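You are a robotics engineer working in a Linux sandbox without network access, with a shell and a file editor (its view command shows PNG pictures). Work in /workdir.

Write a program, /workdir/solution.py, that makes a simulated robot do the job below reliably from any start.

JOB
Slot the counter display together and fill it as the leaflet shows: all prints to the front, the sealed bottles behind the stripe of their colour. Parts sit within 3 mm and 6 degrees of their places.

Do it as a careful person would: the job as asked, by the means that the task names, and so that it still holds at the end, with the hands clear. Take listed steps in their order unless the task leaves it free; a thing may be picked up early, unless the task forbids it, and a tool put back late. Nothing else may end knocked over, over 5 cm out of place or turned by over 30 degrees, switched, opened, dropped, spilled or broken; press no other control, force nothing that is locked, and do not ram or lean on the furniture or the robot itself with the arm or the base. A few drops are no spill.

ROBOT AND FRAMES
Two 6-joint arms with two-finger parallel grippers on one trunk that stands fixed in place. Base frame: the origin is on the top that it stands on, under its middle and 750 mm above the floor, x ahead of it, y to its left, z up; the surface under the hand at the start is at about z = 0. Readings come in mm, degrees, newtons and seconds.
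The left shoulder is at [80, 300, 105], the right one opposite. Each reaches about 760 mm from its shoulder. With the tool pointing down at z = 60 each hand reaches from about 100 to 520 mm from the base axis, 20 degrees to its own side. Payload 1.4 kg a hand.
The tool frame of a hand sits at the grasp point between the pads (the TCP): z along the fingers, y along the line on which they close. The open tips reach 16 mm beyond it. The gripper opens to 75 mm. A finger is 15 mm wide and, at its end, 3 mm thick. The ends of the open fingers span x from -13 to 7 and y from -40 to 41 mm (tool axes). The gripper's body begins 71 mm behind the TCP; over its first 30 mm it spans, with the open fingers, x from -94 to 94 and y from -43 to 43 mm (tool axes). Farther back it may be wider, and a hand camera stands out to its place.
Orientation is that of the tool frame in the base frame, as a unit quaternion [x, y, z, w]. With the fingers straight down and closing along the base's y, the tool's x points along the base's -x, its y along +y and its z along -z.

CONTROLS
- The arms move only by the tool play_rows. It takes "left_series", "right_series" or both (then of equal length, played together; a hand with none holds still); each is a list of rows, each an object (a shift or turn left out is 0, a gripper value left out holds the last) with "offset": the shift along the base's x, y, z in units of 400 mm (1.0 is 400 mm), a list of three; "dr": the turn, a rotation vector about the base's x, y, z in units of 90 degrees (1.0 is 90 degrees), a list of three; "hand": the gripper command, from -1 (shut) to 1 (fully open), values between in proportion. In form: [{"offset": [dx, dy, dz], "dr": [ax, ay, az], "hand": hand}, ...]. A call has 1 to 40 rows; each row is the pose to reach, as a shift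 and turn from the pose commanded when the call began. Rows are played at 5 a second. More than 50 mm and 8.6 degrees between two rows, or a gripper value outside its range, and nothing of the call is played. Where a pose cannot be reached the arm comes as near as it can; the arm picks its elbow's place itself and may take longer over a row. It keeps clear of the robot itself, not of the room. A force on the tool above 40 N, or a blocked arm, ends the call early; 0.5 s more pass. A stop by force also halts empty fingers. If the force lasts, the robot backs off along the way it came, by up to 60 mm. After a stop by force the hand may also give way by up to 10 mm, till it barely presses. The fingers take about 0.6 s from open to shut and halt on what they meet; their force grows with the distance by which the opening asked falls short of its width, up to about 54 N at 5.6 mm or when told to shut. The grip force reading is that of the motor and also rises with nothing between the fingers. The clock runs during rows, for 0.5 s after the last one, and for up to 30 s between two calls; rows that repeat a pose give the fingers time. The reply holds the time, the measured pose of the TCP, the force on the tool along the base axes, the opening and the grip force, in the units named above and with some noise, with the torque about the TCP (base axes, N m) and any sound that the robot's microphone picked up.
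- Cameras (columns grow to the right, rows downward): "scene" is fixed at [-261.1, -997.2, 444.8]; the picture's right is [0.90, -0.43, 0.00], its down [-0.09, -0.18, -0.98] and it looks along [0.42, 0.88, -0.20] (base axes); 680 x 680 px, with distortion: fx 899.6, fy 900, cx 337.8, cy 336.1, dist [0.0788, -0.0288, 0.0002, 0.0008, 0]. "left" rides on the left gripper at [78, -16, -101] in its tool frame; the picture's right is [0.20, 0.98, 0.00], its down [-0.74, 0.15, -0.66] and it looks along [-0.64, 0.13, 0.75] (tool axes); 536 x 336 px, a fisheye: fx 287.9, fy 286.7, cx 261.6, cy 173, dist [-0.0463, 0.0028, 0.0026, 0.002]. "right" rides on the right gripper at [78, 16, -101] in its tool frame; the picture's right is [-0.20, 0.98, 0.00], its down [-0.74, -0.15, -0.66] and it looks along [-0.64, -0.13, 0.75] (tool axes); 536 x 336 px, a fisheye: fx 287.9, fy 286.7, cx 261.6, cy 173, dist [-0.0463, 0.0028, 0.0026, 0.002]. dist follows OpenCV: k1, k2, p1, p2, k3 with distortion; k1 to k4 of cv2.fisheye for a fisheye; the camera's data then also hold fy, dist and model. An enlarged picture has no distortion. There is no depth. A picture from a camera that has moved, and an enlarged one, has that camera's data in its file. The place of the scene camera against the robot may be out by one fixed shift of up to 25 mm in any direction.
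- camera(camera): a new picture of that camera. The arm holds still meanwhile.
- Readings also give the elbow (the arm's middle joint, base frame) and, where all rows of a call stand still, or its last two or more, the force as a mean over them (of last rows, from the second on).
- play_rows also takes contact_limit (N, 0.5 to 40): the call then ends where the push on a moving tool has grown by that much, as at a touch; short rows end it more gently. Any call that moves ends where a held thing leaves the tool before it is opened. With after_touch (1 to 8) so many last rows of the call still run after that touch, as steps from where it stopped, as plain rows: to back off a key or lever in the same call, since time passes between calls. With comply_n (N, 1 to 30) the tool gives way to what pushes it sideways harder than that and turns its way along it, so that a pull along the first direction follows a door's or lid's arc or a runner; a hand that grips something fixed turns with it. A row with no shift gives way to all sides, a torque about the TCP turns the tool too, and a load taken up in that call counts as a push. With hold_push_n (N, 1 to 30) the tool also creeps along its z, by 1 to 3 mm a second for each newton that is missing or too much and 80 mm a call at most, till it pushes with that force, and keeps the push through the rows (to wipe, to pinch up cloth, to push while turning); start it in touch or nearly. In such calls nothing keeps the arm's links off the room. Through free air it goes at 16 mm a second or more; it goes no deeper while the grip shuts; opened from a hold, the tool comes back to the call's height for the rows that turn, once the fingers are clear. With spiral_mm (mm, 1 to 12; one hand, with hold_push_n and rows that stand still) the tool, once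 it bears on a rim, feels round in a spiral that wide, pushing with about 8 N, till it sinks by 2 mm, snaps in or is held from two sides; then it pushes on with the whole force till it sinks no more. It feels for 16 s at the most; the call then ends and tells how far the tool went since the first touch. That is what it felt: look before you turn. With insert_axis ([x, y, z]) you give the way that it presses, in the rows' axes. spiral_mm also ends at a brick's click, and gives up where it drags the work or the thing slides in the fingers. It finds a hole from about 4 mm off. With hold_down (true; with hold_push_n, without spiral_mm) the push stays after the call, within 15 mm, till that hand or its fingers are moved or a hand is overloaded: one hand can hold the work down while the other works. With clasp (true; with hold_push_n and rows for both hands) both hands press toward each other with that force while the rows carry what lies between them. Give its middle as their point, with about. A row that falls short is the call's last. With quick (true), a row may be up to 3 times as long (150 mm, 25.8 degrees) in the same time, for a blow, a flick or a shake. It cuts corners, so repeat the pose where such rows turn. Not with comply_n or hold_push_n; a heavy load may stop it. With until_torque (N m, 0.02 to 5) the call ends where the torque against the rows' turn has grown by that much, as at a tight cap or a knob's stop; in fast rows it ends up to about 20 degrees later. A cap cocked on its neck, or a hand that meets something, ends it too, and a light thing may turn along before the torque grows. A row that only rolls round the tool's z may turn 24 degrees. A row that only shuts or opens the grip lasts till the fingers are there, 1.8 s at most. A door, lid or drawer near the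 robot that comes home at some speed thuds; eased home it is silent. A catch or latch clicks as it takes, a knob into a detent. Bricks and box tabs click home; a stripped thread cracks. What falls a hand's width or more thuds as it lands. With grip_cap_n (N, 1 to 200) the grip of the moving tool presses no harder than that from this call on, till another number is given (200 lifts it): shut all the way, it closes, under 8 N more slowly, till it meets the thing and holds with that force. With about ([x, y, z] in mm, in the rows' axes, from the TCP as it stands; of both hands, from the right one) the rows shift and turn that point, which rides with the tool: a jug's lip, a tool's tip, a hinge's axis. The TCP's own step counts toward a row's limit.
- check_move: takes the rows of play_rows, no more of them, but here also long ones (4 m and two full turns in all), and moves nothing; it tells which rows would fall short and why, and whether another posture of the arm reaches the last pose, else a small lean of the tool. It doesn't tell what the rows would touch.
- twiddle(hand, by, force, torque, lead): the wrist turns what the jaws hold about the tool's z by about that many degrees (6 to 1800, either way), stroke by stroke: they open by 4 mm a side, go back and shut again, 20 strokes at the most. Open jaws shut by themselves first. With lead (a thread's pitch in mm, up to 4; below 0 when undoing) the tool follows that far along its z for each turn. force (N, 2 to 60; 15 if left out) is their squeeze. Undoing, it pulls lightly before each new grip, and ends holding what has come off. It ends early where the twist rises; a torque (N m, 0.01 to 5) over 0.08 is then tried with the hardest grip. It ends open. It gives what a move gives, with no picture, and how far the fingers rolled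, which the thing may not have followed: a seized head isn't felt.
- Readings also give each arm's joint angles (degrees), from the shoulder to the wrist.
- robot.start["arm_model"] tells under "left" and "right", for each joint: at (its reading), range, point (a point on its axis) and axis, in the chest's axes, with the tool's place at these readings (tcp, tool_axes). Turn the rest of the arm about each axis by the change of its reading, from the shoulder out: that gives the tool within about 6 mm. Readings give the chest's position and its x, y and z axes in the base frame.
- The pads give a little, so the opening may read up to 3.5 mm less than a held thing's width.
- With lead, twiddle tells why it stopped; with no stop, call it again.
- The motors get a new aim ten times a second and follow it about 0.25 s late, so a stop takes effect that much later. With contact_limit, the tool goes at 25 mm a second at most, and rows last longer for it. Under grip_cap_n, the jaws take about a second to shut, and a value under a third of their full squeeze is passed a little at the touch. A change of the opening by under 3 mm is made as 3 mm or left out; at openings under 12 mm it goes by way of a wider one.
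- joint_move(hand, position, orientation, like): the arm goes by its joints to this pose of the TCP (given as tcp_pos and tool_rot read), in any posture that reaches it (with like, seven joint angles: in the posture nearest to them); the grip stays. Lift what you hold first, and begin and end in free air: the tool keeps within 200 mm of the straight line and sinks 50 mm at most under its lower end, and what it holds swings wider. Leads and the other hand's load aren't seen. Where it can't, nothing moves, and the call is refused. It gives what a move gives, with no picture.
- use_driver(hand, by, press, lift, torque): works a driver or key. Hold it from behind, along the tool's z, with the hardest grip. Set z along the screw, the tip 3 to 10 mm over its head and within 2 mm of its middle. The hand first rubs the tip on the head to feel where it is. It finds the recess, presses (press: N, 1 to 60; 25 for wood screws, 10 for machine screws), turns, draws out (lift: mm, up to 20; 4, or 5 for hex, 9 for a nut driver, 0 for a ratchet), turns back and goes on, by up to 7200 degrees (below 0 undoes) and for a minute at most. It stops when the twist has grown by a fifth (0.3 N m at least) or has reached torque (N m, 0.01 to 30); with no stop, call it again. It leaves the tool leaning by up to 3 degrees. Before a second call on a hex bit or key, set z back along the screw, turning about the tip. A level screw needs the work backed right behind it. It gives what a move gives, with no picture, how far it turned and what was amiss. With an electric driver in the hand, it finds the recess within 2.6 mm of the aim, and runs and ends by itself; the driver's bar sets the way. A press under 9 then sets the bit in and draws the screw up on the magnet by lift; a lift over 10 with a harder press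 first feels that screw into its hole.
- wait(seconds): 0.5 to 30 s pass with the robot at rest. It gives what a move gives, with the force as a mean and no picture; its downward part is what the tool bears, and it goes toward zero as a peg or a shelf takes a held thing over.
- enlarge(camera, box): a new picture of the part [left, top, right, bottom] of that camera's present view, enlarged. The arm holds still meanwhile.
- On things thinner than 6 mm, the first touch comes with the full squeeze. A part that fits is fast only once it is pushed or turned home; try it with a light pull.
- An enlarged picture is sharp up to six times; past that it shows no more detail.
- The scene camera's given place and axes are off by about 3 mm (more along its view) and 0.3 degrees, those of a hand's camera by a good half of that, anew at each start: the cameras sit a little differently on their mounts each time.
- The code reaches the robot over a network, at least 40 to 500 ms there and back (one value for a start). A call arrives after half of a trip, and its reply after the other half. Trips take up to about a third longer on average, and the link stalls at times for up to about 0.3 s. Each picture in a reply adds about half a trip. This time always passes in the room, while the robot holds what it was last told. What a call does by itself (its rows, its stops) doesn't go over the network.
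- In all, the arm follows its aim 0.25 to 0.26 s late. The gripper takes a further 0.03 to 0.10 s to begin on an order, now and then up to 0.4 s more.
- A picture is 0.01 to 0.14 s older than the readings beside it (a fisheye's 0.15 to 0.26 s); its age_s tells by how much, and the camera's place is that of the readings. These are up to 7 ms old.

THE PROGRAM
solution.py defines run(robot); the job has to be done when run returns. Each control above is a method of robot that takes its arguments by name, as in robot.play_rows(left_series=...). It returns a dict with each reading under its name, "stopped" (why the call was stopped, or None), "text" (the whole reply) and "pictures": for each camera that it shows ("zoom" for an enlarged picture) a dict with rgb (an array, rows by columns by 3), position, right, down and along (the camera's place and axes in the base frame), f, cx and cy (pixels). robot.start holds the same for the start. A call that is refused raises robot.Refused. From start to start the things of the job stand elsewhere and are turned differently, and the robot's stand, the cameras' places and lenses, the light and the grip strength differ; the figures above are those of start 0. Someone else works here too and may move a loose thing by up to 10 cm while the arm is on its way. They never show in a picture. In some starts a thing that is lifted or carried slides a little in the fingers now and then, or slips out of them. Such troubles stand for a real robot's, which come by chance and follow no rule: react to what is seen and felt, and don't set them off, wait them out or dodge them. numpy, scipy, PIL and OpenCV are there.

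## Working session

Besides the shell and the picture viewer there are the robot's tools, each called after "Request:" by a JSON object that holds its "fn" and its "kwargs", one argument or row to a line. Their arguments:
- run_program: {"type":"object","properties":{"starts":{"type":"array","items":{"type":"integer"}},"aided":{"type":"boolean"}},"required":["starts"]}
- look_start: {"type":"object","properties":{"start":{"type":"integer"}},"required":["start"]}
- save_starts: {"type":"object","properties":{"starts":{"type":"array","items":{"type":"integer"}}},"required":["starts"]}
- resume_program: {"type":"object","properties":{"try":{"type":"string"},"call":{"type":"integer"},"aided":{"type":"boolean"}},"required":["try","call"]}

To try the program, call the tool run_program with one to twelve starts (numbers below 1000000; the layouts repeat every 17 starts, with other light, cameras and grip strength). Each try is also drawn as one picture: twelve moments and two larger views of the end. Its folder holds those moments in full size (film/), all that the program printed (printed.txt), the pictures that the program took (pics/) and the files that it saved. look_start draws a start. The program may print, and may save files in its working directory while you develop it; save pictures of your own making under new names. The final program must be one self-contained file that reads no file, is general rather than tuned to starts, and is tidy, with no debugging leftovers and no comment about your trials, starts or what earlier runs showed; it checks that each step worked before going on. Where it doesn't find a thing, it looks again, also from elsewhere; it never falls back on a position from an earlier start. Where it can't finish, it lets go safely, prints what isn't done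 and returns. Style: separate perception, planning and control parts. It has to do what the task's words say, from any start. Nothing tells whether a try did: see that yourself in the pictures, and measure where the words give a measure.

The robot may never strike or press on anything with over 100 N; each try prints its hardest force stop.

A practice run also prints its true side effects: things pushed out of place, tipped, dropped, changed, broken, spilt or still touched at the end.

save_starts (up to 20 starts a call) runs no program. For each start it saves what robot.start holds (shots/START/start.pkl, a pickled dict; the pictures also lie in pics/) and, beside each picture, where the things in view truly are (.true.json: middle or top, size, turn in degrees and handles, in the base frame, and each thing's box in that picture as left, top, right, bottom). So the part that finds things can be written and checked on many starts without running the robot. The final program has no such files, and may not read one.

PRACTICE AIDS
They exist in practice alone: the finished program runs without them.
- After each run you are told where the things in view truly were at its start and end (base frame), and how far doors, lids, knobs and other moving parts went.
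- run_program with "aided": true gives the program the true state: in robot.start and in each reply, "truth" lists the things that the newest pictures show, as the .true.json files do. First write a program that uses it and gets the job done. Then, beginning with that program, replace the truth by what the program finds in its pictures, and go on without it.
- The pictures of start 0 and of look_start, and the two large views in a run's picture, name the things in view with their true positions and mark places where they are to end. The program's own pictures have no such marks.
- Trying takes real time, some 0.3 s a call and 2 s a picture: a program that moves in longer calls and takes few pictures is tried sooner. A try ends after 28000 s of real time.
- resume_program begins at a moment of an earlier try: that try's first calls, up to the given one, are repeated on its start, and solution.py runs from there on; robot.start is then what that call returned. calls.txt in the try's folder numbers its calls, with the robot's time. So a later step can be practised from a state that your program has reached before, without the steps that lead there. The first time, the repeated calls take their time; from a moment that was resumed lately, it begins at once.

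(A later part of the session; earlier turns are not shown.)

```bash
cd /workdir && cat src/6a_kin.py src/6b_plans.py src/7_arm.py
```

```text
# ======================================================================================
# Planning
# ======================================================================================

JOINTS = [0, 1, 3, 4, 5, 6]


class Kinematics:
    """An arm's joints, and how its true tool and camera lie against their readings."""

    # How far these errors may go: the joints' zeros, their bending, the camera's mount, the tool's place at rest.
    SPREADS = np.r_[[2.0] * 6, 0.3, 0.3, 1.0, 1.0, [1.7] * 3, [0.2] * 3, [4.0] * 3]

    def __init__(self, start, side):
        model, chest = start["arm_model"][side], np.round(start["chest position"])
        self.rest, self.limits = np.array(model["at"])[JOINTS], np.array(model["range"])[JOINTS]
        self.points, self.axes = np.array(model["point"])[JOINTS] + chest, unit(np.array(model["axis"])[JOINTS])
        self.tool = pose(Rotation.from_matrix(np.transpose(model["tool_axes"])).as_matrix(), model["tcp"] + chest)
        self.set_errors(np.zeros(len(self.SPREADS)))

    def set_errors(self, errors):
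        self.errors = errors
        self.mount_error = small_pose(errors[10:16])
        self.displacement = shift(*errors[16:] + (self.tool - self.forward(self.rest + self.misreading(self.rest)))[:3, 3])

    def chain(self, angles):
        """The tool's pose, and a point and the direction of each joint's axis."""
        link, points, axes = np.eye(4), [], []
        for point, axis, angle in zip(self.points, self.axes, angles - self.rest):
            points.append(apply(link, point))
            axes.append(link[:3, :3] @ axis)
            rotation = turn(axis * angle)
            link = link @ pose(rotation, point - rotation @ point)
        return link @ self.tool, np.array(points), np.array(axes)

    def forward(self, angles):
        return self.chain(angles)[0]

    def jacobian(self, angles, tip=np.eye(4)):
        tool, points, axes = self.chain(angles)
        tool = tool @ tip
        return tool, np.vstack([np.radians(np.cross(axes, tool[:3, 3] - points)).T, axes.T])

    def solve(self, goal, angles, tip=np.eye(4)):
        """The readings at which the tool truly is at the goal or, where a limit forbids that, leans least about tip."""
        low, high = self.limits[:, 0] + (2.5, 2.5, 30, 2.5, 2.5, 2.5), self.limits[:, 1] - 2.5
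        angles, weights = np.clip(angles, low, high), np.array([1, 1, 1, 0.1, 0.1, 0.1])
        goal, misreading = inverse(self.displacement) @ goal @ tip, self.misreading(angles)
        for _ in range(40):
            tool, slope = self.jacobian(angles + misreading, tip)
            error, slope = difference(goal, tool) * weights, slope * weights[:, None]
            step = np.linalg.lstsq(slope, error, rcond=None)[0]
            held = (angles >= high) & (step > 0) | (angles <= low) & (step < 0)
            if held.any():
                step = np.linalg.lstsq(slope * ~held, error, rcond=None)[0]
            longest = np.abs(step).max()
            angles = np.clip(angles + step * 12 / max(longest, 12), low, high)
            if longest < 0.02:
                break
            if longest > 0.5:
                misreading = self.misreading(angles)
        return angles

    def reached(self, goal, angles):
        """The true pose that the tool takes when it is sent to the goal."""
        return self.true_forward(self.solve(goal, angles))

    def weight_torques(self, angles):
        tool, points, axes = self.chain(angles)
        centres = np.array([points[1:3].mean(axis=0), points[2:4].mean(axis=0), points[4], points[5],
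                            apply(tool, (-10, 0, -95))])
        weights = np.outer([1.4, 1.0, 0.45, 0.4, 0.65], -9.8e-3 * Z)
        return np.array([np.cross(centres[k - 1:] - points[k], weights[k - 1:]).sum(axis=0) @ axes[k] for k in range(1, 5)])

    def misreading(self, angles):
        """True joint angles less the read ones."""
        return self.errors[:6] + np.r_[0, self.errors[6:10] * self.weight_torques(angles), 0]

    def true_forward(self, angles):
        return self.displacement @ self.forward(angles + self.misreading(angles))

    def true_tool(self, angles, read):
        return self.true_forward(angles) @ inverse(self.forward(angles)) @ read

    def true_camera(self, angles, read):
        return self.true_tool(angles, read) @ self.mount_error


# The joint angles, the camera's read pose, a thing, and that thing's pose before the camera.
Sighting = namedtuple("Sighting", "angles read thing seen")


def calibrate(kinematics, sightings, known=()):
    """Fits the arm's errors so that the things seen stand level on the table, each in one place.

    The places of the known things are kept; those of the others are fitted too. Returns each sighting's misfit.
    """
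    free = list(dict.fromkeys(sighting.thing for sighting in sightings if sighting.thing not in known))
    count = len(kinematics.SPREADS)

    def residuals(x):
        kinematics.set_errors(x[:count])
        for thing, place in zip(free, x[count:].reshape(-1, 3)):
            thing.home = thing.offset = flat_pose(*place)
        misses = [difference(thing.pose @ inverse(seen), kinematics.true_camera(angles, read))
                  for angles, read, thing, seen in sightings]
        return np.r_[np.ravel(np.array(misses) / (1, 1, 1, 0.3, 0.3, 0.3)), x[:count] / kinematics.SPREADS]

    start = np.concatenate([kinematics.errors] + [(*thing.pose[:2, 3], yaw_of(thing.pose)) for thing in free])
    best = least_squares(residuals, start, loss="soft_l1", f_scale=2.0, max_nfev=12).x
    return np.linalg.norm(residuals(best)[:-count].reshape(-1, 6), axis=1)


SAFE_HEIGHT = 170.0      # the open fingers pass over the bottles at this height

# Where the hands look from, given from the base (left hand) and from the rack (right hand).
LEFT_STATIONS = [tool_pose((35, -110, 150), -90, 15), tool_pose((5, -50, 150), -80),
                 tool_pose((35, -10, 170), 0, 25), tool_pose((5, 55, 145))]
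RIGHT_STATIONS = [tool_pose((-40, -110, 175), 60, 10), tool_pose((-70, -50, 165), 20, 10),
                  tool_pose((-20, -60, 150), 90, 15), tool_pose((60, -120, 170), 90, 40)]

SEARCH_STATIONS = [tool_pose((290, 215, SAFE_HEIGHT)), tool_pose((290, 90, 215), -30, 15),
                   tool_pose((260, 320, SAFE_HEIGHT), 0, 10), tool_pose((380, 230, SAFE_HEIGHT), -50, 10)]
HIGH_SEARCH_STATIONS = [tool_pose((290, 420, 270), -60), tool_pose((290, 120, 270), 30), tool_pose((170, 120, 270))]


def gate(height, attitude=np.eye(4), depth=10):
    """The places, from a part's seat, over a slot's mouth at that height and inside it."""
    return shift(z=height + 3.5) @ attitude, shift(z=height - depth) @ attitude


def left_corner_first(inward):
    """The sign tilted in its own plane about its left corner, which is set a little toward the middle.

    It leans back a little, so that it clears the side boards.
    """
    return shift(inward - 64.5) @ pose(turn(-X) @ turn(-Y * 6)) @ shift(64.5)


# How a part goes in: the tool's pose on it, the places (from its seat) that it passes on its way down,
# the slots that it has to enter, its play once it is in, the tool's way off it, how closely it is aimed,
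# and its pose on the seat as it is let go.
Plan = namedtuple("Plan", "grasp way gates play away within home", defaults=[shift(z=30), 0.8, np.eye(4)])
SIDE_PLAN = Plan(tool_pose((-4, 0, 58), 0, 20), [shift(z=52)], [gate(40)], (0.4, 0.4, 0.3, 0.8, 0.3, 0.4))
SHORT_PLAN = Plan(tool_pose((-26, 0, 44), 0, 15), [shift(z=62)], [gate(50), gate(25), gate(8)],
                  (0.4, 0.4, 0.3, 1.5, 0.5, 0.4))
PLANS = {
    "left side board": SIDE_PLAN,
    "right side board": SIDE_PLAN,
    "long divider": Plan(tool_pose((-5, 0, 43), 0, 10), [flat_pose(0, 0, 20, 85), flat_pose(0, 0, 20, 16)], [gate(8)],
                         (0.4, 0.4, 0.3, 8, 0.3, 0.3)),
    "left short divider": SHORT_PLAN,
    "right short divider": SHORT_PLAN,
    "front board": Plan(tool_pose((-8, 0, 45), 0, 12), [shift(0, -4, 62), shift(0, -4, 46)], [gate(40)],
                        (0.4, 0.4, 0.3, 0.8, 0.3, 0.4)),
}
FRAME = list(PLANS)
PLANS["sign"] = Plan(tool_pose((40, 0, 160), 180, 70), [shift(0, 14, 62), shift(0, 4, 50) @ left_corner_first(2.7)],
                     [gate(40, left_corner_first(2.7), 13), (shift(z=32) @ left_corner_first(0.6), shift(-0.5, 0, 27))],
                     (0.4, 0.4, 0.3, 1, 0.3, 0.4), shift(0, -60, 20))
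LEANING = pose(turn(X * 4.5))        # holding the ticket so, the gripper clears the bottles
PLANS["price ticket"] = Plan(tool_pose((0, 0, 37)), [shift(0, -4, 20) @ LEANING], [gate(8, LEANING)],
                             (1, 0.4, 0.3, 4, 0.3, 0.5), home=LEANING)
BOTTLE_PLAN = Plan(None, [], [gate(72), gate(42)], (1, 1, 0.3, 0.3, 0.3, 1), shift(z=42), 1.2)
STRIPE_STATION = tool_pose((-75, 0, 130), 0, 5)
SIGN_STATIONS = [tool_pose((-40, 135, 200), -29, 45), tool_pose((40, 190, 185), -50, 25),
                 tool_pose((137, 170, 175), -84, 10), tool_pose((137, 72, 150), -84, 7)]
WAY_TO_FRONT = [tool_pose((x, y, 175), -90) for x, y in ((135, 130), (-100, 130), (-100, -60))]
BOTTLE_STATIONS = [tool_pose((40, 120, 175), 10, 10), tool_pose((80, 110, 170), 80, 10), tool_pose((-63, 120, 185), 50, 5)]
MORE_BOTTLE_STATIONS = [tool_pose((120, 20, 175), 10, 15), tool_pose((130, 170, 175), 30, 20),
                        tool_pose((20, 220, 175), 70, 20), tool_pose((-90, 130, 175), 85, 10)]
BOTTLE_GRIP = BOTTLE_HEIGHT - 6      # the height on a bottle at which it is taken
CARRY_HEIGHT = 158.0                 # a bottle's foot passes over the others at this height


def on_table(thing, z=0.0):
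    return flat_pose(*thing.pose[:2, 3], yaw_of(thing.pose), z)


def raised(tool, height=SAFE_HEIGHT):
    return shift(z=max(height - tool[2, 3], 0)) @ tool


def astride_ticket(back):
    """The tool's pose, from the ticket's seat, with the fingertips on both sides of its top and so far behind it."""
    return shift(0, back, 29) @ pose(turn(X * 9)) @ tool_pose((0, 0, 13))


def bottle_grasp(kinematics, bottle, seat):
    """The tool's pose on a bottle with which the arm best reaches both it and, with its print in front, its seat."""
    def cost(heading, lean, flip):
        grasp = tool_pose((0, 0, BOTTLE_GRIP), heading, lean)
        stands = flat_pose(*bottle.pose[:2, 3], yaw_of(bottle.pose) + flip, bottle.pose[2, 3])
        goals = (shift(z=12) @ stands @ grasp, shift(z=60) @ seat @ grasp)
        misses = [np.linalg.norm(difference(kinematics.reached(goal, kinematics.rest), goal)) for goal in goals]
        return sum(misses) + abs(heading) / 40 + lean / 30

    options = [(heading, lean, flip) for heading in (-40, -20, 0, 20, 40) for lean in (8, 18) for flip in (0, 180)
               if abs(wrap(yaw_of(bottle.pose) + flip + heading - bearing(kinematics, bottle.pose))) < 105]
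    heading, lean, flip = min(options, key=lambda option: cost(*option))
    return tool_pose((0, 0, BOTTLE_GRIP), heading, lean), flip


def bearing(kinematics, place):
    """The heading from an arm's shoulder to a place."""
    x, y = place[:2, 3] - kinematics.points[0, :2]
    return np.degrees(np.arctan2(y, x))


# ======================================================================================
# Control
# ======================================================================================

class Trouble(Exception):
    """A step could not be done."""


class Moved(Trouble):
    """The base or the rack is not where it was."""

    def __init__(self, thing):
        super().__init__(f"the {thing.name} is not where it was")
        self.thing = thing


class Slipped(Trouble):
    """A held part has left the fingers."""


class Stuck(Trouble):
    """A step cannot be started again."""


class Arm:
    """One arm with its gripper and camera. All poses given to it and read from it are true ones."""

    FRICTION = np.array([0.25, 0.15, 0.52, 0.31, 0.28, 0.3])   # degrees by which a joint stops short of its aim
    LOAD_FRICTION = np.array([0, 0.06, 0, 0.15, 0.1, 0])       # and so much more for each N m that it bears
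    BACKLASH = np.array([0.15, 0, 0, 0, 0, 0.07])              # degrees by which a link trails its motor

    def __init__(self, robot, side):
        self.robot, self.side = robot, side
        self.kinematics = Kinematics(robot.start, side)
        self.lens = View(robot.start["pictures"][side])
        self.hand = Gripper()
        self.aim = self.read_pose(robot.start)                   # the pose last commanded, as it would be read
        self.mount = inverse(self.aim) @ self.lens.read_pose
        self.angles = self.wanted = np.array(robot.start[side + "_joint angles"])[JOINTS]
        self.sag = np.zeros(6)                                   # by how much each joint's aim has to lead at rest
        self.tip = np.eye(4)                                     # the point of the tool or its load that leads
        self.load, self.load_opening = None, 0.0
        self.taken_at = self.taken_from = None                   # where the tool and its load were at the grip
        self.take(robot.start)

    @property
    def tool(self):
        return self.hand.pose

    def read_pose(self, reply):
        return pose(Rotation.from_quat(reply[self.side + "_tool_rot"]).as_matrix(), reply[self.side + "_tcp_pos"])

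    def take(self, reply):
        """Takes in the readings of a reply."""
        motors, read = np.array(reply[self.side + "_joint angles"])[JOINTS], self.read_pose(reply)
        tool, slope = self.kinematics.jacobian(motors)
        self.motors = motors + np.linalg.solve(slope.T @ slope + 4 * np.eye(6), slope.T @ difference(read, tool))
        self.angles = np.clip(self.angles, self.motors - self.BACKLASH, self.motors + self.BACKLASH)
        self.opening = reply[self.side + "_opening"]
        self.hand.shape = gripper_shape(self.opening)
        self.locate(read @ self.mount)

    def locate(self, read_camera):
        kinematics = self.kinematics
        self.read_camera = kinematics.forward(self.angles) @ inverse(kinematics.forward(self.motors)) @ read_camera
        self.camera = kinematics.true_camera(self.angles, self.read_camera)
        self.hand.offset = kinematics.true_tool(self.angles, self.read_camera @ inverse(self.mount))

    def look(self, points=None):
        """A picture: the whole view, or an enlarged part of it that holds the given points."""
        if points is None:
            picture = self.robot.camera(camera=self.side)["pictures"][self.side]
        else:
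            size = np.array([self.lens.width, self.lens.height])
            pixels = np.clip(self.lens.project(apply(inverse(self.camera), points)), 0, size)
            side = int(np.clip(np.ptp(pixels, axis=0).max() + 24, 100, size.min()))
            corner = np.clip((pixels.min(axis=0) + pixels.max(axis=0) - side) / 2, 0, size - side).astype(int)
            picture = self.robot.enlarge(camera=self.side, box=np.r_[corner, corner + side].tolist())["pictures"]["zoom"]
        view = View(picture)
        self.locate(view.read_pose)
        view.pose, view.hand = self.camera, copy(self.hand)
        return view

    def play(self, aims, opening=None, **options):
        """Commands the poses, one a row. Returns whether they were played to the end."""
        for first in range(0, len(aims), 40):
            part = aims[first:first + 40]
            rows = [{"offset": list(six[:3] / 400), "dr": list(six[3:] / 90)}
                    for six in (difference(aim, self.aim) for aim in part)]
            if opening is not None:
                rows[0]["hand"] = float(np.clip(opening / 37.5 - 1, -1, 1))
            reply = self.robot.play_rows(**{self.side + "_series": rows}, **options)
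            self.take(reply)
            self.aim = self.read_pose(reply) if reply["stopped"] else part[-1]
            if self.load is not None and self.opening < self.load_opening / 2:
                self.load.put(*self.taken_from)
                self.load, self.tip = None, np.eye(4)
                raise Slipped("it slipped out of the fingers")
            if reply["stopped"]:
                return False
            if any("out of reach" in key for key in reply):
                self.rest_here(reply)
                return False
        return True

    def rest_here(self, reply):
        """After rows that fell short, makes the pose reached the pose commanded."""
        try:
            self.take(self.robot.joint_move(hand=self.side, position=reply[self.side + "_tcp_pos"],
                                            orientation=reply[self.side + "_tool_rot"]))
        except self.robot.Refused:
            pass
        self.aim = self.read_pose(reply)

    def move(self, *goals, step=35.0, opening=None, **options):
        """Goes through the goals along straight lines, by about step a row, each joint led against its friction."""
        kinematics = self.kinematics
        aims, last, angles, lead = [self.aim], self.tool @ self.tip, self.angles, np.zeros(6)
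        for goal in goals:
            six = difference(goal @ self.tip, last)
            count = int(np.ceil(max(np.linalg.norm(six[:3]) / step, np.linalg.norm(six[3:]) / 6.5, 0.01)))
            for k in range(1, count + 1):
                between = moved(last, six * k / count) @ inverse(self.tip)
                before, angles = angles, kinematics.solve(between, angles, self.tip)
                lead = np.clip(lead + (angles - before) / 0.2, -1, 1)
                friction = self.FRICTION + self.LOAD_FRICTION * np.abs(np.r_[0, kinematics.weight_torques(angles), 0])
                aim = kinematics.forward(angles + self.sag + lead * (friction + self.BACKLASH))
                aims += rows_between(aims[-1], aim)
            last = goal @ self.tip
        self.wanted, self.angles = angles, angles - lead
        return self.play(aims[1:] + aims[-1:], opening, **options)

    def correct(self, goal, within=0.7, tries=1):
        """Moves again while the tool is off the goal that it was sent to, and learns the sag from the miss."""
        for _ in range(tries):
            six = difference(self.kinematics.true_forward(self.wanted) @ self.tip, self.tool @ self.tip)
            if max(np.linalg.norm(six[:3]), 1.5 * np.linalg.norm(six[3:])) < within:
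                return
            sag, before = self.sag, self.tool
            self.learn()
            self.move(goal)
            if np.linalg.norm((self.tool - before)[:3, 3]) < 0.15 * (np.linalg.norm(six[:3]) - 1):
                self.sag = sag       # the tool is held up by something
                return

    def learn(self):
        miss = self.wanted - self.angles
        self.sag = np.clip(self.sag + 0.6 * np.clip(miss, -0.8, 0.8), -1.3, 1.3)

    def set_fingers(self, opening, **options):
        self.play([self.aim] * 2, opening, **options)

    def grip(self, part):
        """Shuts the fingers on a part. Returns whether they hold something of its thickness; if not, they open again."""
        opening = self.opening
        self.set_fingers(0, grip_cap_n=part.squeeze)
        if self.opening < 0.35 or abs(self.opening + 1 - part.thickness) > 1 + part.thickness / 8:
            self.set_fingers(opening)
            return False
        self.load, self.load_opening = part, self.opening
        self.taken_at, self.taken_from = self.tool, (part.carrier, part.offset, part.play)
        held = inverse(self.tool) @ part.pose
        part.taken = self.hand.flatten(held) if isinstance(part, Board) else held
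        part.put(self.hand, part.taken, part.play)
        return True

    def release(self):
        self.load, self.tip = None, np.eye(4)
        self.set_fingers(self.load_opening + 12)

    def lead_with(self, part):
        """From now on the part's foot keeps to the way that is asked, where the tool cannot."""
        self.tip = shift(*(inverse(self.tool) @ part.pose)[:3, 3])


def rows_between(start, end):
    """Poses from start to end, no farther apart than a row may go."""
    six = difference(end, start)
    count = int(np.ceil(max(np.linalg.norm(six[:3]) / 48, np.linalg.norm(six[3:]) / 8.3, 0.01)))
    return [moved(start, six * k / count) for k in range(1, count + 1)]
```

```bash
cd /workdir && cat src/8_job.py
```

```text
class Job:
    """The leaflet's steps."""

    def __init__(self, robot):
        self.left, self.right = Arm(robot, "left"), Arm(robot, "right")
        self.scene = Scene([self.left.hand, self.right.hand])
        self.base, self.rack, self.boards = self.scene.base, self.scene.rack, self.scene.boards

    def steps(self):
        """The sign is taken up first because it stands in the way of the boards beside it."""
        steps = [("find the base and the rack", self.survey), ("take up the sign", self.take_sign)]
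        steps += [("fit the " + name, partial(self.fit_board, self.boards[name])) for name in FRAME]
        for row, x in (("back", PITCH / 2 - 0.4), ("front", -PITCH / 2)):
            for column, y in (("right", -PITCH), ("middle", 0), ("left", PITCH)):
                steps.append((f"fill the {row} {column} cell", partial(self.fit_bottle, x, y)))
        return steps + [("fit the sign", self.fit_sign),
                        ("fit the price ticket", partial(self.fit_board, self.boards["price ticket"])),
                        ("stand the price ticket upright", self.right_ticket)]

    # ---- finding the base and the rack

    def survey(self):
        arm = self.left
        for each in (self.left, self.right):
            each.move(raised(each.tool))
        view = self.find([self.base, self.rack])
        self.calibrate(arm, [on_table(self.base) @ station for station in LEFT_STATIONS], view)
        view = arm.look()
        self.scene.update(view, [self.base])
        self.scene.note_white(view)

    def find(self, missing):
        """Searches from one station after another till the things are found. Returns the last picture."""
        arm = self.left
        for station in HIGH_SEARCH_STATIONS if self.scene.bottles else SEARCH_STATIONS:
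            arm.move(raised(arm.tool, station[2, 3]), station, opening=None if arm.load else 75)
            view = arm.look()
            missing = [root for root in missing if not self.scene.find(view, root)]
            if not missing:
                return view
        raise Trouble(f"the {missing[0].name} is not found")

    def calibrate(self, arm, stations, view=None, known=()):
        """Looks at the base and the rack from several stations, and learns the arm's errors from that."""
        sightings, misses = [], []
        for station in [None] * (view is not None) + stations:
            if station is not None:
                arm.move(station, opening=10)
                arm.learn()
                view = arm.look()
            for root in (self.rack, self.base) if known else (self.base, self.rack):
                seen = self.scene.sight(view, root, roughly=len(sightings) < 4)
                if seen is not None:
                    sightings.append(Sighting(arm.angles, arm.read_camera, root, seen))
                    misses = calibrate(arm.kinematics, sightings, known)
                    arm.locate(view.read_pose)
                    view.pose = arm.camera
        agreeing = [sighting.thing for sighting, miss in zip(sightings, misses) if miss < 8]
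        if len(agreeing) < 4 or agreeing.count(self.rack) < 2:
            arm.kinematics.set_errors(0 * arm.kinematics.errors)
            arm.locate(view.read_pose)
            raise Moved(self.rack)

    # ---- bringing a held part into its seat

    def tool_for(self, arm, part, place):
        """The tool's pose that brings a held part to a place given from its seat."""
        return self.base.pose @ part.seat @ place @ inverse(part.pose) @ arm.tool

    def place_of(self, part):
        return inverse(self.base.pose @ part.seat) @ part.pose

    def watch(self, arm, part, close=True):
        """Looks at a held part and the display, with the left hand's camera. Returns how well the display agrees."""
        around = np.vstack([apply(part.pose, part.foot * 1.2), apply(self.base.pose @ part.seat, part.foot * 1.2)])
        around = np.vstack([around + 25 * axis for axis in (X, -X, Y, -Y)])
        if isinstance(part, Bottle):
            around = np.vstack([around, apply(part.pose, part.shape.corners)])
        agreement = self.scene.note_held(self.left.look(around if close else None), part, close)
        if isinstance(part, Bottle) or arm is self.right:
            arm.lead_with(part)
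        return agreement

    def hover(self, arm, part, place, within):
        """Brings a held part to a place by sight."""
        for _ in range(5):
            goal = self.tool_for(arm, part, place)
            arm.move(goal, step=12)
            arm.correct(goal, within, 2)
            self.watch(arm, part)
            miss = np.abs(apply(self.place_of(part), part.foot) - apply(place, part.foot)).max(axis=0)
            if np.all(miss < (1.3 * within, within, 5)):
                return

    def pass_gate(self, arm, part, over, inside, within):
        """Lowers a held part into a slot. Where it lands on the rim, it starts again from against its slide."""
        bias = np.eye(4)
        for _ in range(6):
            self.hover(arm, part, bias @ over, within)
            before = self.place_of(part)[:3, 3]
            arm.move(self.tool_for(arm, part, bias @ inside), step=2.5)
            self.watch(arm, part)
            if np.max((apply(self.place_of(part), part.foot) - apply(inside, part.foot))[:, 2]) < 7:
                return
            bias = shift(*np.clip(0.3 * (before - self.place_of(part)[:3, 3]), -1.2, 1.2)[:2])
        arm.move(shift(z=15) @ arm.tool, step=8)
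        raise Trouble("it does not enter its slot")

    def lower(self, arm, part, plan):
        """Brings a held part down into its seat. Returns its place there, also where it drops the last of the way."""
        if self.watch(arm, part, close=False) < 0.2 and self.watch(arm, part, close=False) < 0.2:
            raise Moved(self.base)
        for place in plan.way:
            self.hover(arm, part, place, 2.0)
        self.pass_gate(arm, part, *plan.gates[0], plan.within)
        try:
            for over, inside in plan.gates[1:]:
                self.pass_gate(arm, part, over, inside, plan.within)
            for press in (5, 8, 11):
                arm.move(self.tool_for(arm, part, shift(z=-press) @ plan.home), step=5)
                self.watch(arm, part)
                if apply(self.place_of(part), part.foot)[:, 2].max() < 2:
                    break
            arm.move(self.tool_for(arm, part, shift(z=-1) @ plan.home))
        except Slipped:
            return shift(z=4)
        return self.place_of(part)

    def sits(self, part, plan):
        """Looks whether a part that was let go sits in its place."""
        for points in (None, apply(part.pose, 1.2 * part.shape.corners)):
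            view = self.left.look(points)
            self.scene.refit(view, self.scene.frame(but=part))
            self.scene.best_of(view, [part], [part.seat @ plan.home, part.offset], LET_GO)
            if np.abs(apply(self.place_of(part), part.foot) - part.foot).max() < 3.5:
                part.home, part.play = part.seat, np.array(plan.play, float)
                return True
        return False

    def put_in(self, arm, part, plan):
        """Puts a held part into its seat. Where it is then seen not to sit, it is taken again."""
        grasp = inverse(part.offset)
        for tries_left in (2, 1, 0):
            place = self.lower(arm, part, plan)
            arm.release()
            part.put(self.base, part.seat @ place, LET_GO)
            arm.move(plan.away @ arm.tool, step=12)
            if self.sits(part, plan):
                return
            if not tries_left or not self.grasp(arm, part, part.pose @ grasp):
                raise Stuck("it does not sit in its place")
            arm.move(shift(z=plan.gates[0][0][2, 3] - self.place_of(part)[2, 3]) @ arm.tool, step=7)

    def grasp(self, arm, part, goal):
        """Goes the last of the way to a part and grips it. Returns whether it is held; if not, the hand goes back."""
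        before = arm.tool
        arm.move(goal, step=8)
        arm.correct(goal, 1.2, 2)
        if not arm.grip(part):
            arm.move(before, step=12)
        return arm.load is part

    # ---- boards

    def pick(self, arm, board, approach):
        """Takes a board by its faces and draws it up out of the rack."""
        def goal():
            return on_table(board, board.pose[2, 3]) @ PLANS[board.name].grasp

        arm.move(approach @ goal(), opening=24)
        if self.scene.refit(arm.look(), self.scene.on(self.rack), COARSE) < 0.3:
            raise Moved(self.rack)
        near = moved(goal(), 0.2 * six_of(approach))
        arm.move(near, step=20)
        arm.correct(near, 1.5)
        self.scene.refit(arm.look(), self.scene.on(self.rack))
        held = goal()
        if not self.grasp(arm, board, held):
            arm.move(approach @ held, step=12)
            raise Trouble("the fingers missed it")
        arm.move(shift(z=28) @ held, step=7)

    def fit_board(self, board):
        arm, plan = self.left, PLANS[board.name]
        if arm.load is None:
            arm.move(raised(arm.tool), raised(on_table(board) @ plan.grasp), opening=24)
            self.pick(arm, board, shift(z=55))
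            arm.move(shift(0, 30, 70) @ arm.tool)
        start = self.tool_for(arm, board, plan.way[0])
        lift = shift(z=max(100 - self.place_of(board)[2, 3], 0))
        arm.move(lift @ arm.tool, shift(z=100 - plan.way[0][2, 3]) @ start, shift(z=6) @ start)
        self.put_in(arm, board, plan)

    def take_sign(self):
        arm = self.right
        self.left.move(raised(self.left.tool), on_table(self.base) @ LEFT_STATIONS[-1])
        self.calibrate(arm, [on_table(self.rack) @ station for station in RIGHT_STATIONS], known=(self.base, self.rack))
        self.pick(arm, self.boards["sign"], shift(y=-60))
        arm.move(shift(0, -150, 5) @ arm.tool, step=20)

    def fit_sign(self):
        """The right hand brings the sign, and the left one watches: first from afar, then from behind the display."""
        arm, sign, plan = self.right, self.boards["sign"], PLANS["sign"]
        if arm.load is None:
            raise Stuck("it is no longer in the hand")
        afar, *way_round = (on_table(self.base) @ station for station in SIGN_STATIONS)
        self.left.move(raised(self.left.tool), afar, opening=2)
        if self.scene.refit(self.left.look(), self.scene.frame(), COARSE) < 0.2:
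            raise Moved(self.base)
        waiting, start = arm.tool, shift(10, 0, 12) @ self.tool_for(arm, sign, plan.way[0])
        arm.move(shift(0, -200, 5) @ start, start, step=25)
        arm.correct(start, 2, 2)
        try:
            self.scene.find_sign(self.left.look())
            self.left.move(*way_round)
            self.put_in(arm, sign, plan)
        except Trouble:
            arm.move(shift(z=start[2, 3] - arm.tool[2, 3]) @ arm.tool, start, shift(0, -200, 5) @ start, waiting, step=15)
            raise
        arm.move(shift(30, -330, 30) @ arm.tool, step=25)
        self.left.move(*(on_table(self.base) @ station for station in WAY_TO_FRONT))

    def right_ticket(self):
        """The ticket has play enough to lean. Where it does, the fingers close loosely about its top to stand it up."""
        arm, ticket, bias = self.left, self.boards["price ticket"], 0.0
        for tried in range(7):
            seat = self.base.pose @ ticket.seat
            arm.move(shift(z=10) @ arm.tool, seat @ shift(0, -28, 25) @ astride_ticket(0), step=10, opening=20)
            view = arm.look(apply(seat, ticket.shape.corners * (2.5, 40, 1)))
            self.scene.refit(view, self.scene.frame(but=ticket))
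            lean = self.scene.note_lean(view, ticket)
            if -5 <= lean <= 4:
                arm.move(shift(-20, 0, 100) @ arm.tool)
                return
            bias += 0.7 * np.sign(lean) * (tried > 0)
            goal = self.base.pose @ ticket.seat @ astride_ticket(0.9 * np.sign(lean) + bias) @ inverse(arm.hand.pads)
            arm.move(shift(z=14) @ goal, goal, step=5)
            arm.correct(goal, 0.7, 2)
            for opening in (4.2, 20):
                arm.set_fingers(opening)
        raise Trouble("it leans")

    # ---- bottles

    def read_stripes(self):
        arm = self.left
        for lift in (0, 25):
            arm.move(raised(arm.tool), on_table(self.base, lift) @ STRIPE_STATION, opening=75)
            view = arm.look()
            self.scene.refit(view, self.scene.frame(), COARSE)
            if self.scene.note_stripes(view):
                return
        self.scene.stripes = {}
        raise Trouble("the stripes cannot be read")

    def find_bottles(self, stations):
        arm, views = self.left, []
        for station in stations:
            arm.move(raised(arm.tool), on_table(self.base) @ station, opening=75)
            views.append(arm.look())
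        self.scene.note_bottles(views)

    def sight_bottle(self, bottle, first=False):
        """Looks at a loose bottle. Returns whether it stands about where it was and, at first sight, shows its print."""
        view = self.left.look(apply(bottle.pose, bottle.shape.corners * (1.8, 1.8, 1)))
        x, y = bottle.pose[:2, 3]
        spots = [spot for spot in self.scene.loose_spots([view], (x - 20, x + 20), (y - 20, y + 20)) if spot[1] == bottle.kind]
        if not spots:
            return False
        bottle.put(None, flat_pose(*spots[0][2:], yaw_of(bottle.pose), 3), STANDING)
        if self.scene.update(view, [bottle], COARSE) < (0.4 if first else 0.25):
            return False
        return self.scene.note_print(view, bottle) or not first

    def take_bottle(self, bottle):
        """Takes a bottle by its cover from above. Returns whether that worked."""
        arm = self.left
        station = flat_pose(*bottle.pose[:2, 3], bearing(arm.kinematics, bottle.pose)) @ tool_pose((-40, 0, 165), 0, 10)
        arm.move(raised(arm.tool), station, opening=50)
        arm.learn()
        if not self.sight_bottle(bottle, first=True):
            return False
        grasp, flip = bottle_grasp(arm.kinematics, bottle, self.base.pose @ bottle.seat)
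        bottle.offset = bottle.offset @ flat_pose(0, 0, flip)
        for height in (38, 14):
            goal = shift(z=height) @ on_table(bottle, bottle.pose[2, 3]) @ grasp
            arm.move(goal, step=15 if height < 20 else 35, opening=42)
            arm.correct(goal, 2)
            if not self.sight_bottle(bottle):
                return False
        if not self.grasp(arm, bottle, on_table(bottle, bottle.pose[2, 3]) @ grasp):
            return False
        arm.lead_with(bottle)
        arm.move(shift(z=25) @ arm.tool, step=10)
        return True

    def fetch_bottle(self, kind, seat):
        for stations in (None, BOTTLE_STATIONS, BOTTLE_STATIONS, MORE_BOTTLE_STATIONS, MORE_BOTTLE_STATIONS):
            if stations:
                self.find_bottles(stations)
            for bottle in self.scene.bottles:
                if bottle.kind == kind and bottle.carrier is None:
                    bottle.seat = seat
                    if self.take_bottle(bottle):
                        return
        raise Trouble(f"no {kind} bottle is found")

    def fit_bottle(self, x, y):
        arm = self.left
        if not self.scene.stripes:
            self.read_stripes()
        if arm.load is None:
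            self.fetch_bottle(self.scene.stripes[y], flat_pose(x, y, 0, TILE_TOP))
        bottle = arm.load
        above = [self.tool_for(arm, bottle, shift(z=z)) for z in (CARRY_HEIGHT - TILE_TOP, 112)]
        arm.move(shift(z=CARRY_HEIGHT - bottle.pose[2, 3]) @ arm.tool, *above, step=25)
        self.put_in(arm, bottle, BOTTLE_PLAN)

    # ---- when things go wrong

    def attempt(self, step):
        """Does a step, and starts it again where it fails."""
        for tries_left in (2, 1, 0):
            try:
                return step()
            except Moved as moved_thing:
                if not tries_left:
                    raise
                self.find([moved_thing.thing])
            except Stuck:
                raise
            except Trouble:
                if not tries_left:
                    raise

    def put_back(self, arm):
        """Sets what a hand holds back where it was taken, feeling for its slot."""
        over = shift(z=25) @ arm.taken_at
        height = max(arm.tool[2, 3] + 20, over[2, 3] + (125 if arm is self.left else 5))
        arm.move(*(shift(z=height - tool[2, 3]) @ tool for tool in (arm.tool, over)), step=20)
        for aside in (0, 1.5, -1.5, 3, -3):
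            arm.move(over @ shift(y=aside), step=20)
            arm.correct(over @ shift(y=aside), 0.8, 3)
            arm.move(arm.taken_at @ shift(y=aside), step=4)
            if arm.tool[2, 3] < arm.taken_at[2, 3] + 9:
                break
        arm.release()
        arm.move((shift(z=60) if arm is self.left else shift(0, -150, 20)) @ arm.tool, step=15)

    def stand_down(self):
        """Empties the hands and lifts them clear."""
        for arm in (self.left, self.right):
            try:
                if arm.load is not None:
                    self.put_back(arm)
                arm.move(raised(arm.tool))
            except Trouble as trouble:
                print(f"Could not empty the {arm.side} hand: {trouble}.")


def run(robot):
    job = Job(robot)
    steps = job.steps()
    for done, (name, step) in enumerate(steps):
        try:
            job.attempt(step)
        except (Trouble, robot.Refused) as trouble:
            print(f"Could not {name}: {trouble}.")
            job.stand_down()
            print("Not done:", "; ".join(name for name, _ in steps[done:]))
            return
    print("The display is put together and filled.")
```

```bash
cd /workdir && cat dev/hooks.py && cat dev/lib.py && cat dev/ev.py && cat build.sh
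```

```text
# ---------------- development hooks (not part of the final program) ----------------
import pickle, traceback, time as _time, base64, os
np.set_printoptions(precision=1, suppress=True, linewidth=200)
LOG = []
RESUME = globals().get('RESUME'); STOP = globals().get('STOP')
class Recorder:
    def __init__(s, robot, first=0):
        s._r = robot; s.start = robot.start; s.Refused = robot.Refused; s.n = first; s.last = robot.start
        LOG.append(('start', s.n, {}, s._strip(robot.start)))
    def _strip(s, r):
        r = dict(r); r['pictures'] = {k: {a: b for a, b in v.items() if a != 'rgb'} for k, v in r.get('pictures', {}).items()}; return r
    def truth(s, things):
        things = things.get('things', things) if isinstance(things, dict) else things
        try:
            line = '; '.join('%s %s y%s t%s' % (_ab(t['name']), ','.join('%g' % v for v in t.get('centre', ())), t.get('yaw'), t.get('tilt')) for t in things)
        except Exception: line = str(things)[:300]
        _tr.write('%d %s\n' % (s.n, line)); _tr.flush()
    def __getattr__(s, name):
        def call(**kw):
            s.n += 1
            r = getattr(s._r, name)(**kw)
            for p in r.get('pictures', {}).values(): p['call'] = s.n
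            LOG.append((name, s.n, kw, s._strip(r)))
            if 'time_s' in r: s.last = r
            if r.get('stopped'): say('  STOPPED', s.n, r['stopped'], r['text'][:200])
            if 'truth' in r: s.truth(r['truth'])
            for k in r:
                if 'reach' in k or 'sound' in k or 'slip' in k: say('  NOTE', s.n, k, r[k])
            return r
        return call
_out = open('trace.txt', 'w'); _tr = open('truth.txt', 'w')
def say(*a):
    print(*a, file=_out); _out.flush()
_view_init = View.__init__
def _vi(s, picture):
    _view_init(s, picture); s.call = picture.get('call', 0)
View.__init__ = _vi
def _state(t):
    return dict(name=t.name, pose=t.pose, home=t.home, offset=t.offset, play=t.play, carrier=None if t.carrier is None else t.carrier.name,
                opening=2 * (np.abs(t.shape.solids[1].corners[:, 1]).max() - 27.5) if t.name == 'gripper' else None)
_fit = fit
def _ab(n): return ''.join(w[0] for w in n.split()) if ' ' in n else n
def fit(view, things, others, reaches):
    before = [_state(t) for t in things]
    q = _fit(view, things, others, reaches)
    LOG.append(('fit', view.call, dict(camera=view.pose, before=before, after=[_state(t) for t in things], others=[_state(t) for t in others], reaches=reaches), q))
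    if not _quiet: say('  fit', view.call, things[0].name, six_of(things[0].pose), len(things), '%.2f' % q)
    return q
def _wrap(cls, name, after):
    f = getattr(cls, name, None)
    if f is None: return
    def g(self, *a, **k):
        r = f(self, *a, **k); after(self, r, *a, **k); return r
    setattr(cls, name, g)
def _watched(job, r, arm, part, *a, **k):
    P = job.place_of(part); holder = job.right if part.carrier is job.right.hand else job.left
    say('    at', (apply(P, part.foot) - part.foot).ravel(), 'rot', six_of(P)[3:], 'hand', six_of(inverse(part.pose) @ holder.tool @ pose(np.diag([-1., 1, -1]))), 'F', np.array(ROBOT.last[holder.side + '_contact_force']))
_wrap(Job, 'watch', _watched)
_best_of = Scene.best_of
def best_of(sc, view, things, guesses, play, *a):
    global _quiet; _quiet = True; part = things[0]
    r = _best_of(sc, view, things, guesses, play, *a); _quiet = False
    say('  best_of', view.call, _ab(part.name), len(guesses), '%.2f' % r, 'play %g' % play[0], six_of(inverse(part.seat) @ part.offset) if part.carrier is sc.base else six_of(inverse(guesses[0]) @ part.offset)); return r
Scene.best_of = best_of; _quiet = False
_wrap(Gripper, 'note_plane', lambda h, r, *a: say('    plane', np.array(h.planes[-1])[[1, 3, 5]].round(2).tolist(), np.median(h.planes, 0)[[1, 3, 5]].round(2).tolist()))
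_wrap(Job, 'sits', lambda job, r, part, *a: say('  SITS', _ab(part.name), r))
_wrap(Scene, 'note_lean', lambda sc, r, *a: say('  LEAN', r))
_wrap(Scene, 'note_stripes', lambda sc, r, *a: say('  stripes', r, sc.stripes))
_wrap(Scene, 'find', lambda sc, r, view, root, near=False: say('  FIND', 'near' * near, root.name, r, six_of(root.pose)))
_search = search
def search(*a):
    r = _search(*a); say('    search', six_of(r[0]), '%.2f' % r[1]); return r
_pass_gate = Job.pass_gate
def pass_gate(job, arm, part, over, inside, within):
    n = ROBOT.n; _pass_gate(job, arm, part, over, inside, within); say('  GATE', _ab(part.name), '%.0f' % (inside[2, 3] + 10), 'calls', ROBOT.n - n)
Job.pass_gate = pass_gate
_wrap(Arm, 'move', lambda arm, r, *g, **k: say('  move', ROBOT.n, arm.side[0], arm.tool[:3, 3].round(), 'miss', difference(arm.tool, g[-1]), 'dq', (arm.angles - arm.wanted).round(1), 'sag', arm.sag))
_wrap(Arm, 'grip', lambda arm, r, *g, **k: say('  grip', ROBOT.n, arm.side[0], arm.opening, np.array(ROBOT.last[arm.side + '_contact_force'])))
_wrap(Job, 'calibrate', lambda job, r, arm, *g, **k: say('  calibrated', arm.kinematics.errors, six_of(job.base.pose), six_of(job.rack.pose)))
_wrap(Scene, 'note_bottles', lambda sc, r, *a: say('  bottles', [(b.kind, b.pose[:2, 3].round().tolist()) for b in sc.bottles if b.carrier is None]))
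_read_print = read_print
def read_print(view, bottle, others):
    r = _read_print(view, bottle, others); say('    print %.1f doubt %.2f yaw %.1f' % (*r, yaw_of(bottle.pose) + r[0])); return r
_spot = spot_bottles
def spot_bottles(*a):
    r = _spot(*a); say('    spots', ' '.join('%s%.2f(%d,%d)' % (k[0], s, x, y) for s, k, x, y in r[:9])); return r
def _seats(job):
    pass
def _things(job):
    return [job.base, job.rack, job.left.hand, job.right.hand] + job.scene.parts()
def _save(job, k):
    T = _things(job)
    d = dict(new=1, white=job.scene.white, stripes=job.scene.stripes, loads=[a.load and T.index(a.load) for a in (job.left, job.right)], step=k, call=ROBOT.n, start=START, bottles=[b.kind for b in job.scene.bottles],
             things=[(None if t.carrier is None else T.index(t.carrier), {a: b for a, b in vars(t).items() if a not in ('shape', 'carrier')}) for t in T],
             arms=[dict({a: b for a, b in vars(arm).items() if isinstance(b, (np.ndarray, float, list))}, errors=arm.kinematics.errors) for arm in (job.left, job.right)],
             job={a: b for a, b in vars(job).items() if isinstance(b, (np.ndarray, float, int))})
    pickle.dump(d, open('ck%d.pkl' % k, 'wb'))
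def _load(job, d, reply):
    job.scene.bottles[:] = [Bottle(c) for c in d['bottles']]
    T = _things(job)
    for t, (c, v) in zip(T, d['things']):
        vars(t).update({a: b for a, b in v.items() if a in ('home', 'offset', 'play', 'planes', 'taken') or t in job.scene.bottles}); t.carrier = None if c is None else T[c]
    for arm, v in zip((job.left, job.right), d['arms']):
        v = dict(v); v.setdefault('tip', np.eye(4)); arm.kinematics.set_errors(v.pop('errors')); vars(arm).update(v); arm.take(reply)
    for arm in (job.left, job.right):
        if 'new' not in d:
            for t in T:
                if t.carrier is arm.hand: t.home = t.offset = inverse(arm.tool) @ arm.camera @ t.offset
        arm.taken_from = (job.rack, job.boards['sign'].in_rack, IN_RACK)
        arm.load = ([t for t in T if t.carrier is arm.hand] + [None])[0]
        if arm.load is not None and arm.taken_at is None: arm.load_opening = arm.opening; arm.taken_at = arm.tool
    job.scene.stripes = d.get('stripes', {})
    vars(job).update(d['job']); job.scene.white = d.get('white', np.array([160., 165, 160]))
_steps = Job.steps
def _dev_steps(job):
    steps = _steps(job); first = 0
    if RESUME:
        _load(job, CK, NOW); first = CK['step'] + 1
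    def wrapped(k, name, step):
        def f():
            say('STEP', k, name, 'call', ROBOT.n, 't', ROBOT.last['time_s'])
            try: step()
            except Trouble as e: say('  TROUBLE', ROBOT.n, repr(e)); raise
            except Exception: say(traceback.format_exc()); raise
            _save(job, k); _seats(job)
        return f
    return [(name, wrapped(k, name, step)) for k, (name, step) in enumerate(steps)][first:STOP]
Job.steps = _dev_steps
_run = run
def run(robot):
    global ROBOT, START, CK, NOW
    ROBOT = Recorder(robot); NOW = START = robot.start
    if RESUME:
        CK = pickle.loads(base64.b64decode(RESUME)); START = CK['start']; ROBOT.start = dict(START, pictures={k: dict(v, rgb=v['rgb'] if v['rgb'] is not None else np.zeros(v['size'], np.uint8)) for k, v in START['pictures'].items()}); ROBOT.n = CK['call']
    START = dict(START, pictures={k: dict(v, rgb=None, size=v['rgb'].shape if v['rgb'] is not None else v['size']) for k, v in START['pictures'].items() if k != 'scene'})
    try: _run(ROBOT)
    except Exception: print(traceback.format_exc()[-600:])
    say('END call', ROBOT.n, 't', ROBOT.last['time_s'], 'cpu', _time.process_time())
    pickle.dump(LOG, open('log.pkl', 'wb'))
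import glob,os,sys,json,pickle
def load_src(g, upto='9'):
    for f in sorted(glob.glob('/workdir/src/*.py')):
        if os.path.basename(f)[0]<=upto: exec(compile(open(f).read(),f,'exec'),g)
load_src(globals())
sys.path.append('/workdir'); from mont import mont
np.set_printoptions(precision=2,suppress=True,linewidth=200)
def rundir(r): return sorted(glob.glob(f'/workdir/runs/{r}'))[-1]
def log_of(r): return pickle.load(open(rundir(r)+'/log.pkl','rb'))
_PM={}
def pic_of(r,n,log=None):
    if r not in _PM:
        fs=[f for f in sorted(glob.glob(rundir(r)+'/pics/*.png'),key=lambda f:int(os.path.basename(f).split('_')[0])) if not os.path.basename(f).startswith('000')]
        ns=[e[1] for e in log_of(r) if e[0] in('camera','enlarge')]
        _PM[r]=dict(zip(ns,fs[-len(ns):]))
    f=_PM[r][n]; d=json.load(open(f[:-4]+'.json')); d['rgb']=cv2.imread(f)[...,::-1].copy(); return d
def bright(v,sc=1):
    im=np.clip(255*(v.rgb[...,::-1]/255)**.7,0,255).astype(np.uint8)
    return cv2.resize(im,None,fx=sc,fy=sc,interpolation=cv2.INTER_CUBIC)
def dots(im,px,col,sc=1,r=4):
    for a,c in zip(px,col if isinstance(col,list) else [col]*len(px)):
        if np.all(np.abs(a)<5000): cv2.circle(im,tuple(((a+.5)*sc*4-2).astype(int)),r,c,-1,cv2.LINE_AA,2)
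_S={}
def shape_of(s):
    if not _S:
        _S.update({k:b.shape for k,b in kit().items()}); _S['base']=base_shape(); _S['rack']=rack_shape()
    if s['name']=='gripper': return gripper_shape(s['opening'])
    if s['name'] not in _S: _S[s['name']]=Bottle(s['name'].split()[0]).shape
    return _S[s['name']]
def rebuild(states,others):
    T={}
    for s in states:
        t=Thing(s['name'],shape_of(s)); t.home,t.offset,t.play=s['home'],s['offset'],s['play']; T[s['name']+str(len(T))]=(t,s)
    for t,s in T.values():
        if s['carrier']:
            c=[u for u,q in T.values() if q['name']==s['carrier']]
            if c: t.carrier=c[0]
            else: t.carrier=Thing(s['carrier'],None); t.carrier.offset=s['pose']@inverse(s['offset'])
    O=[]
    for s in others:
        t=Thing(s['name'],shape_of(s)); t.offset=s['pose']; O.append(t)
    return [t for t,s in T.values()],O
def overlay(v,things,others,sc=1):
    im=bright(v,sc); eye=inverse(v.pose); P={t:eye@t.pose for t in things+others}; scn=[(t.shape,P[t]) for t in things+others]
    for t in things:
        e=Edges(v,t.shape,P[t],scn,max(2,np.radians(.25)*v.focal[0])); er=e.errors(eye@t.pose); w=max(0.8,np.radians(.1)*v.focal[0])
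        dots(im,v.project(apply(eye@t.pose,e.points)),[(0,255,0) if abs(a)<w and b>0 else (0,0,255) for a,b in zip(er,e.weights)],sc,int(3+sc))
    return im
def fit_at(r,n,which='after',log=None):
    e=[e for e in (log or log_of(r)) if e[0]=='fit' and e[1]==n]; e=e[-1] if which=='after' else e[0]
    v=View(pic_of(r,n)); v.pose=e[2]['camera']; return (v,*rebuild(e[2][which],e[2]['others']),e)
def plot(curves,xl,yl,title='',size=260,grid=.5):
    im=np.full((size,size,3),255,np.uint8); f=lambda x,y:np.c_[(np.array(x)-xl[0])/(xl[1]-xl[0])*size,(yl[1]-np.array(y))/(yl[1]-yl[0])*size].round().astype(np.int32)
    for g in np.arange(-100,100)*grid:
        for p in (f([g,g],yl),f(xl,[g,g])): cv2.polylines(im,[p],False,(150,)*3 if g==0 else (225,)*3)
    for (x,y),c in zip(curves,[(200,0,0),(0,0,200),(0,140,0),(0,140,200),(160,0,160),(0,0,0)]*9):
        p=f(x,y); cv2.polylines(im,[p],False,c,1,cv2.LINE_AA)
        for a in p: cv2.circle(im,tuple(a),2,c,-1)
    cv2.putText(im,title,(5,15),0,.5,(0,0,0)); cv2.rectangle(im,(0,0),(size-1,size-1),(0,0,0)); return im
if __name__=='__main__':
    r=sys.argv[1]; sc=float(sys.argv[2]); L=log_of(r); ims=[]
    for n in sys.argv[3:]:
        v,T,O,e=fit_at(r,int(n),log=L); im=overlay(v,T,O,sc); cv2.putText(im,n,(5,18),0,.6,(0,255,255),2); ims.append(im)
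    mont('/workdir/v/a.png',ims,min(len(ims),max(1,int(1700//ims[0].shape[1]))),ims[0].shape[1])
# truth changes per call: ev.py RUN first last [filter]
import sys,pickle,glob,numpy as np
r=sys.argv[1]; a,b=int(sys.argv[2]),int(sys.argv[3]); flt=sys.argv[4] if len(sys.argv)>4 else ''
L=pickle.load(open(glob.glob('/workdir/runs/'+r)[-1]+'/log.pkl','rb'))
ab=lambda n:''.join(w[0] for w in n.split())
S=[]
for name,n,kw,rep in L:
    if name=='fit' or 'truth' not in rep: continue
    out=[]; used=set()
    for t in rep['truth']:
        if 'centre' not in t or t.get('yaw') is None: continue
        c=np.array(t['centre']); cand=[(np.linalg.norm(s['c']-c),i) for i,s in enumerate(S) if s['name']==t['name'] and i not in used]
        same=sum(u['name']==t['name'] for u in rep['truth'])
        have=sum(s['name']==t['name'] for s in S)
        if not cand or (have<same and min(cand)[0]>5):
            S.append(dict(name=t['name'],c=c,y=t['yaw'],t=t['tilt'])); used.add(len(S)-1); continue
        # exact matches of other entries come first
        others=[np.array(u['centre']) for u in rep['truth'] if u['name']==t['name'] and u is not t]
        cand=[(d+(1000 if d>3 and any(np.linalg.norm(S[i]['c']-o)<3 for o in others) else 0),i) for d,i in cand]
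        d,i=min(cand); s=S[i]; used.add(i)
        if np.any(s['c']!=c) or s['y']!=t['yaw'] or s['t']!=t['tilt']:
            if flt in t['name']: out.append('%s%d %s y%g t%g'%(ab(t['name']),i,','.join('%g'%v for v in c),t['yaw'],t['tilt']))
            s.update(c=c,y=t['yaw'],t=t['tilt'])
    if a<=n<=b and out: print(n,name[:4],'open',rep.get('left_opening'),'|','; '.join(out))
#!/bin/sh
# build.sh final | build.sh [STOP [RUN STEP]]
cd /workdir; cat src/*.py > solution.py
if [ "$1" != final ]; then
  echo "STOP = ${1:-None}" >> solution.py
  [ -n "$2" ] && python3 -c "
import base64,pickle,glob,sys
f=sorted(glob.glob('runs/$2/ck$3.pkl'))[-1]; b=open(f,'rb').read()
print('RESUME =',base64.b64encode(b)); print(f,'call',pickle.loads(b)['call'],file=sys.stderr)" >> solution.py
  cat dev/hooks.py >> solution.py
fi
python3 -m py_compile solution.py
```

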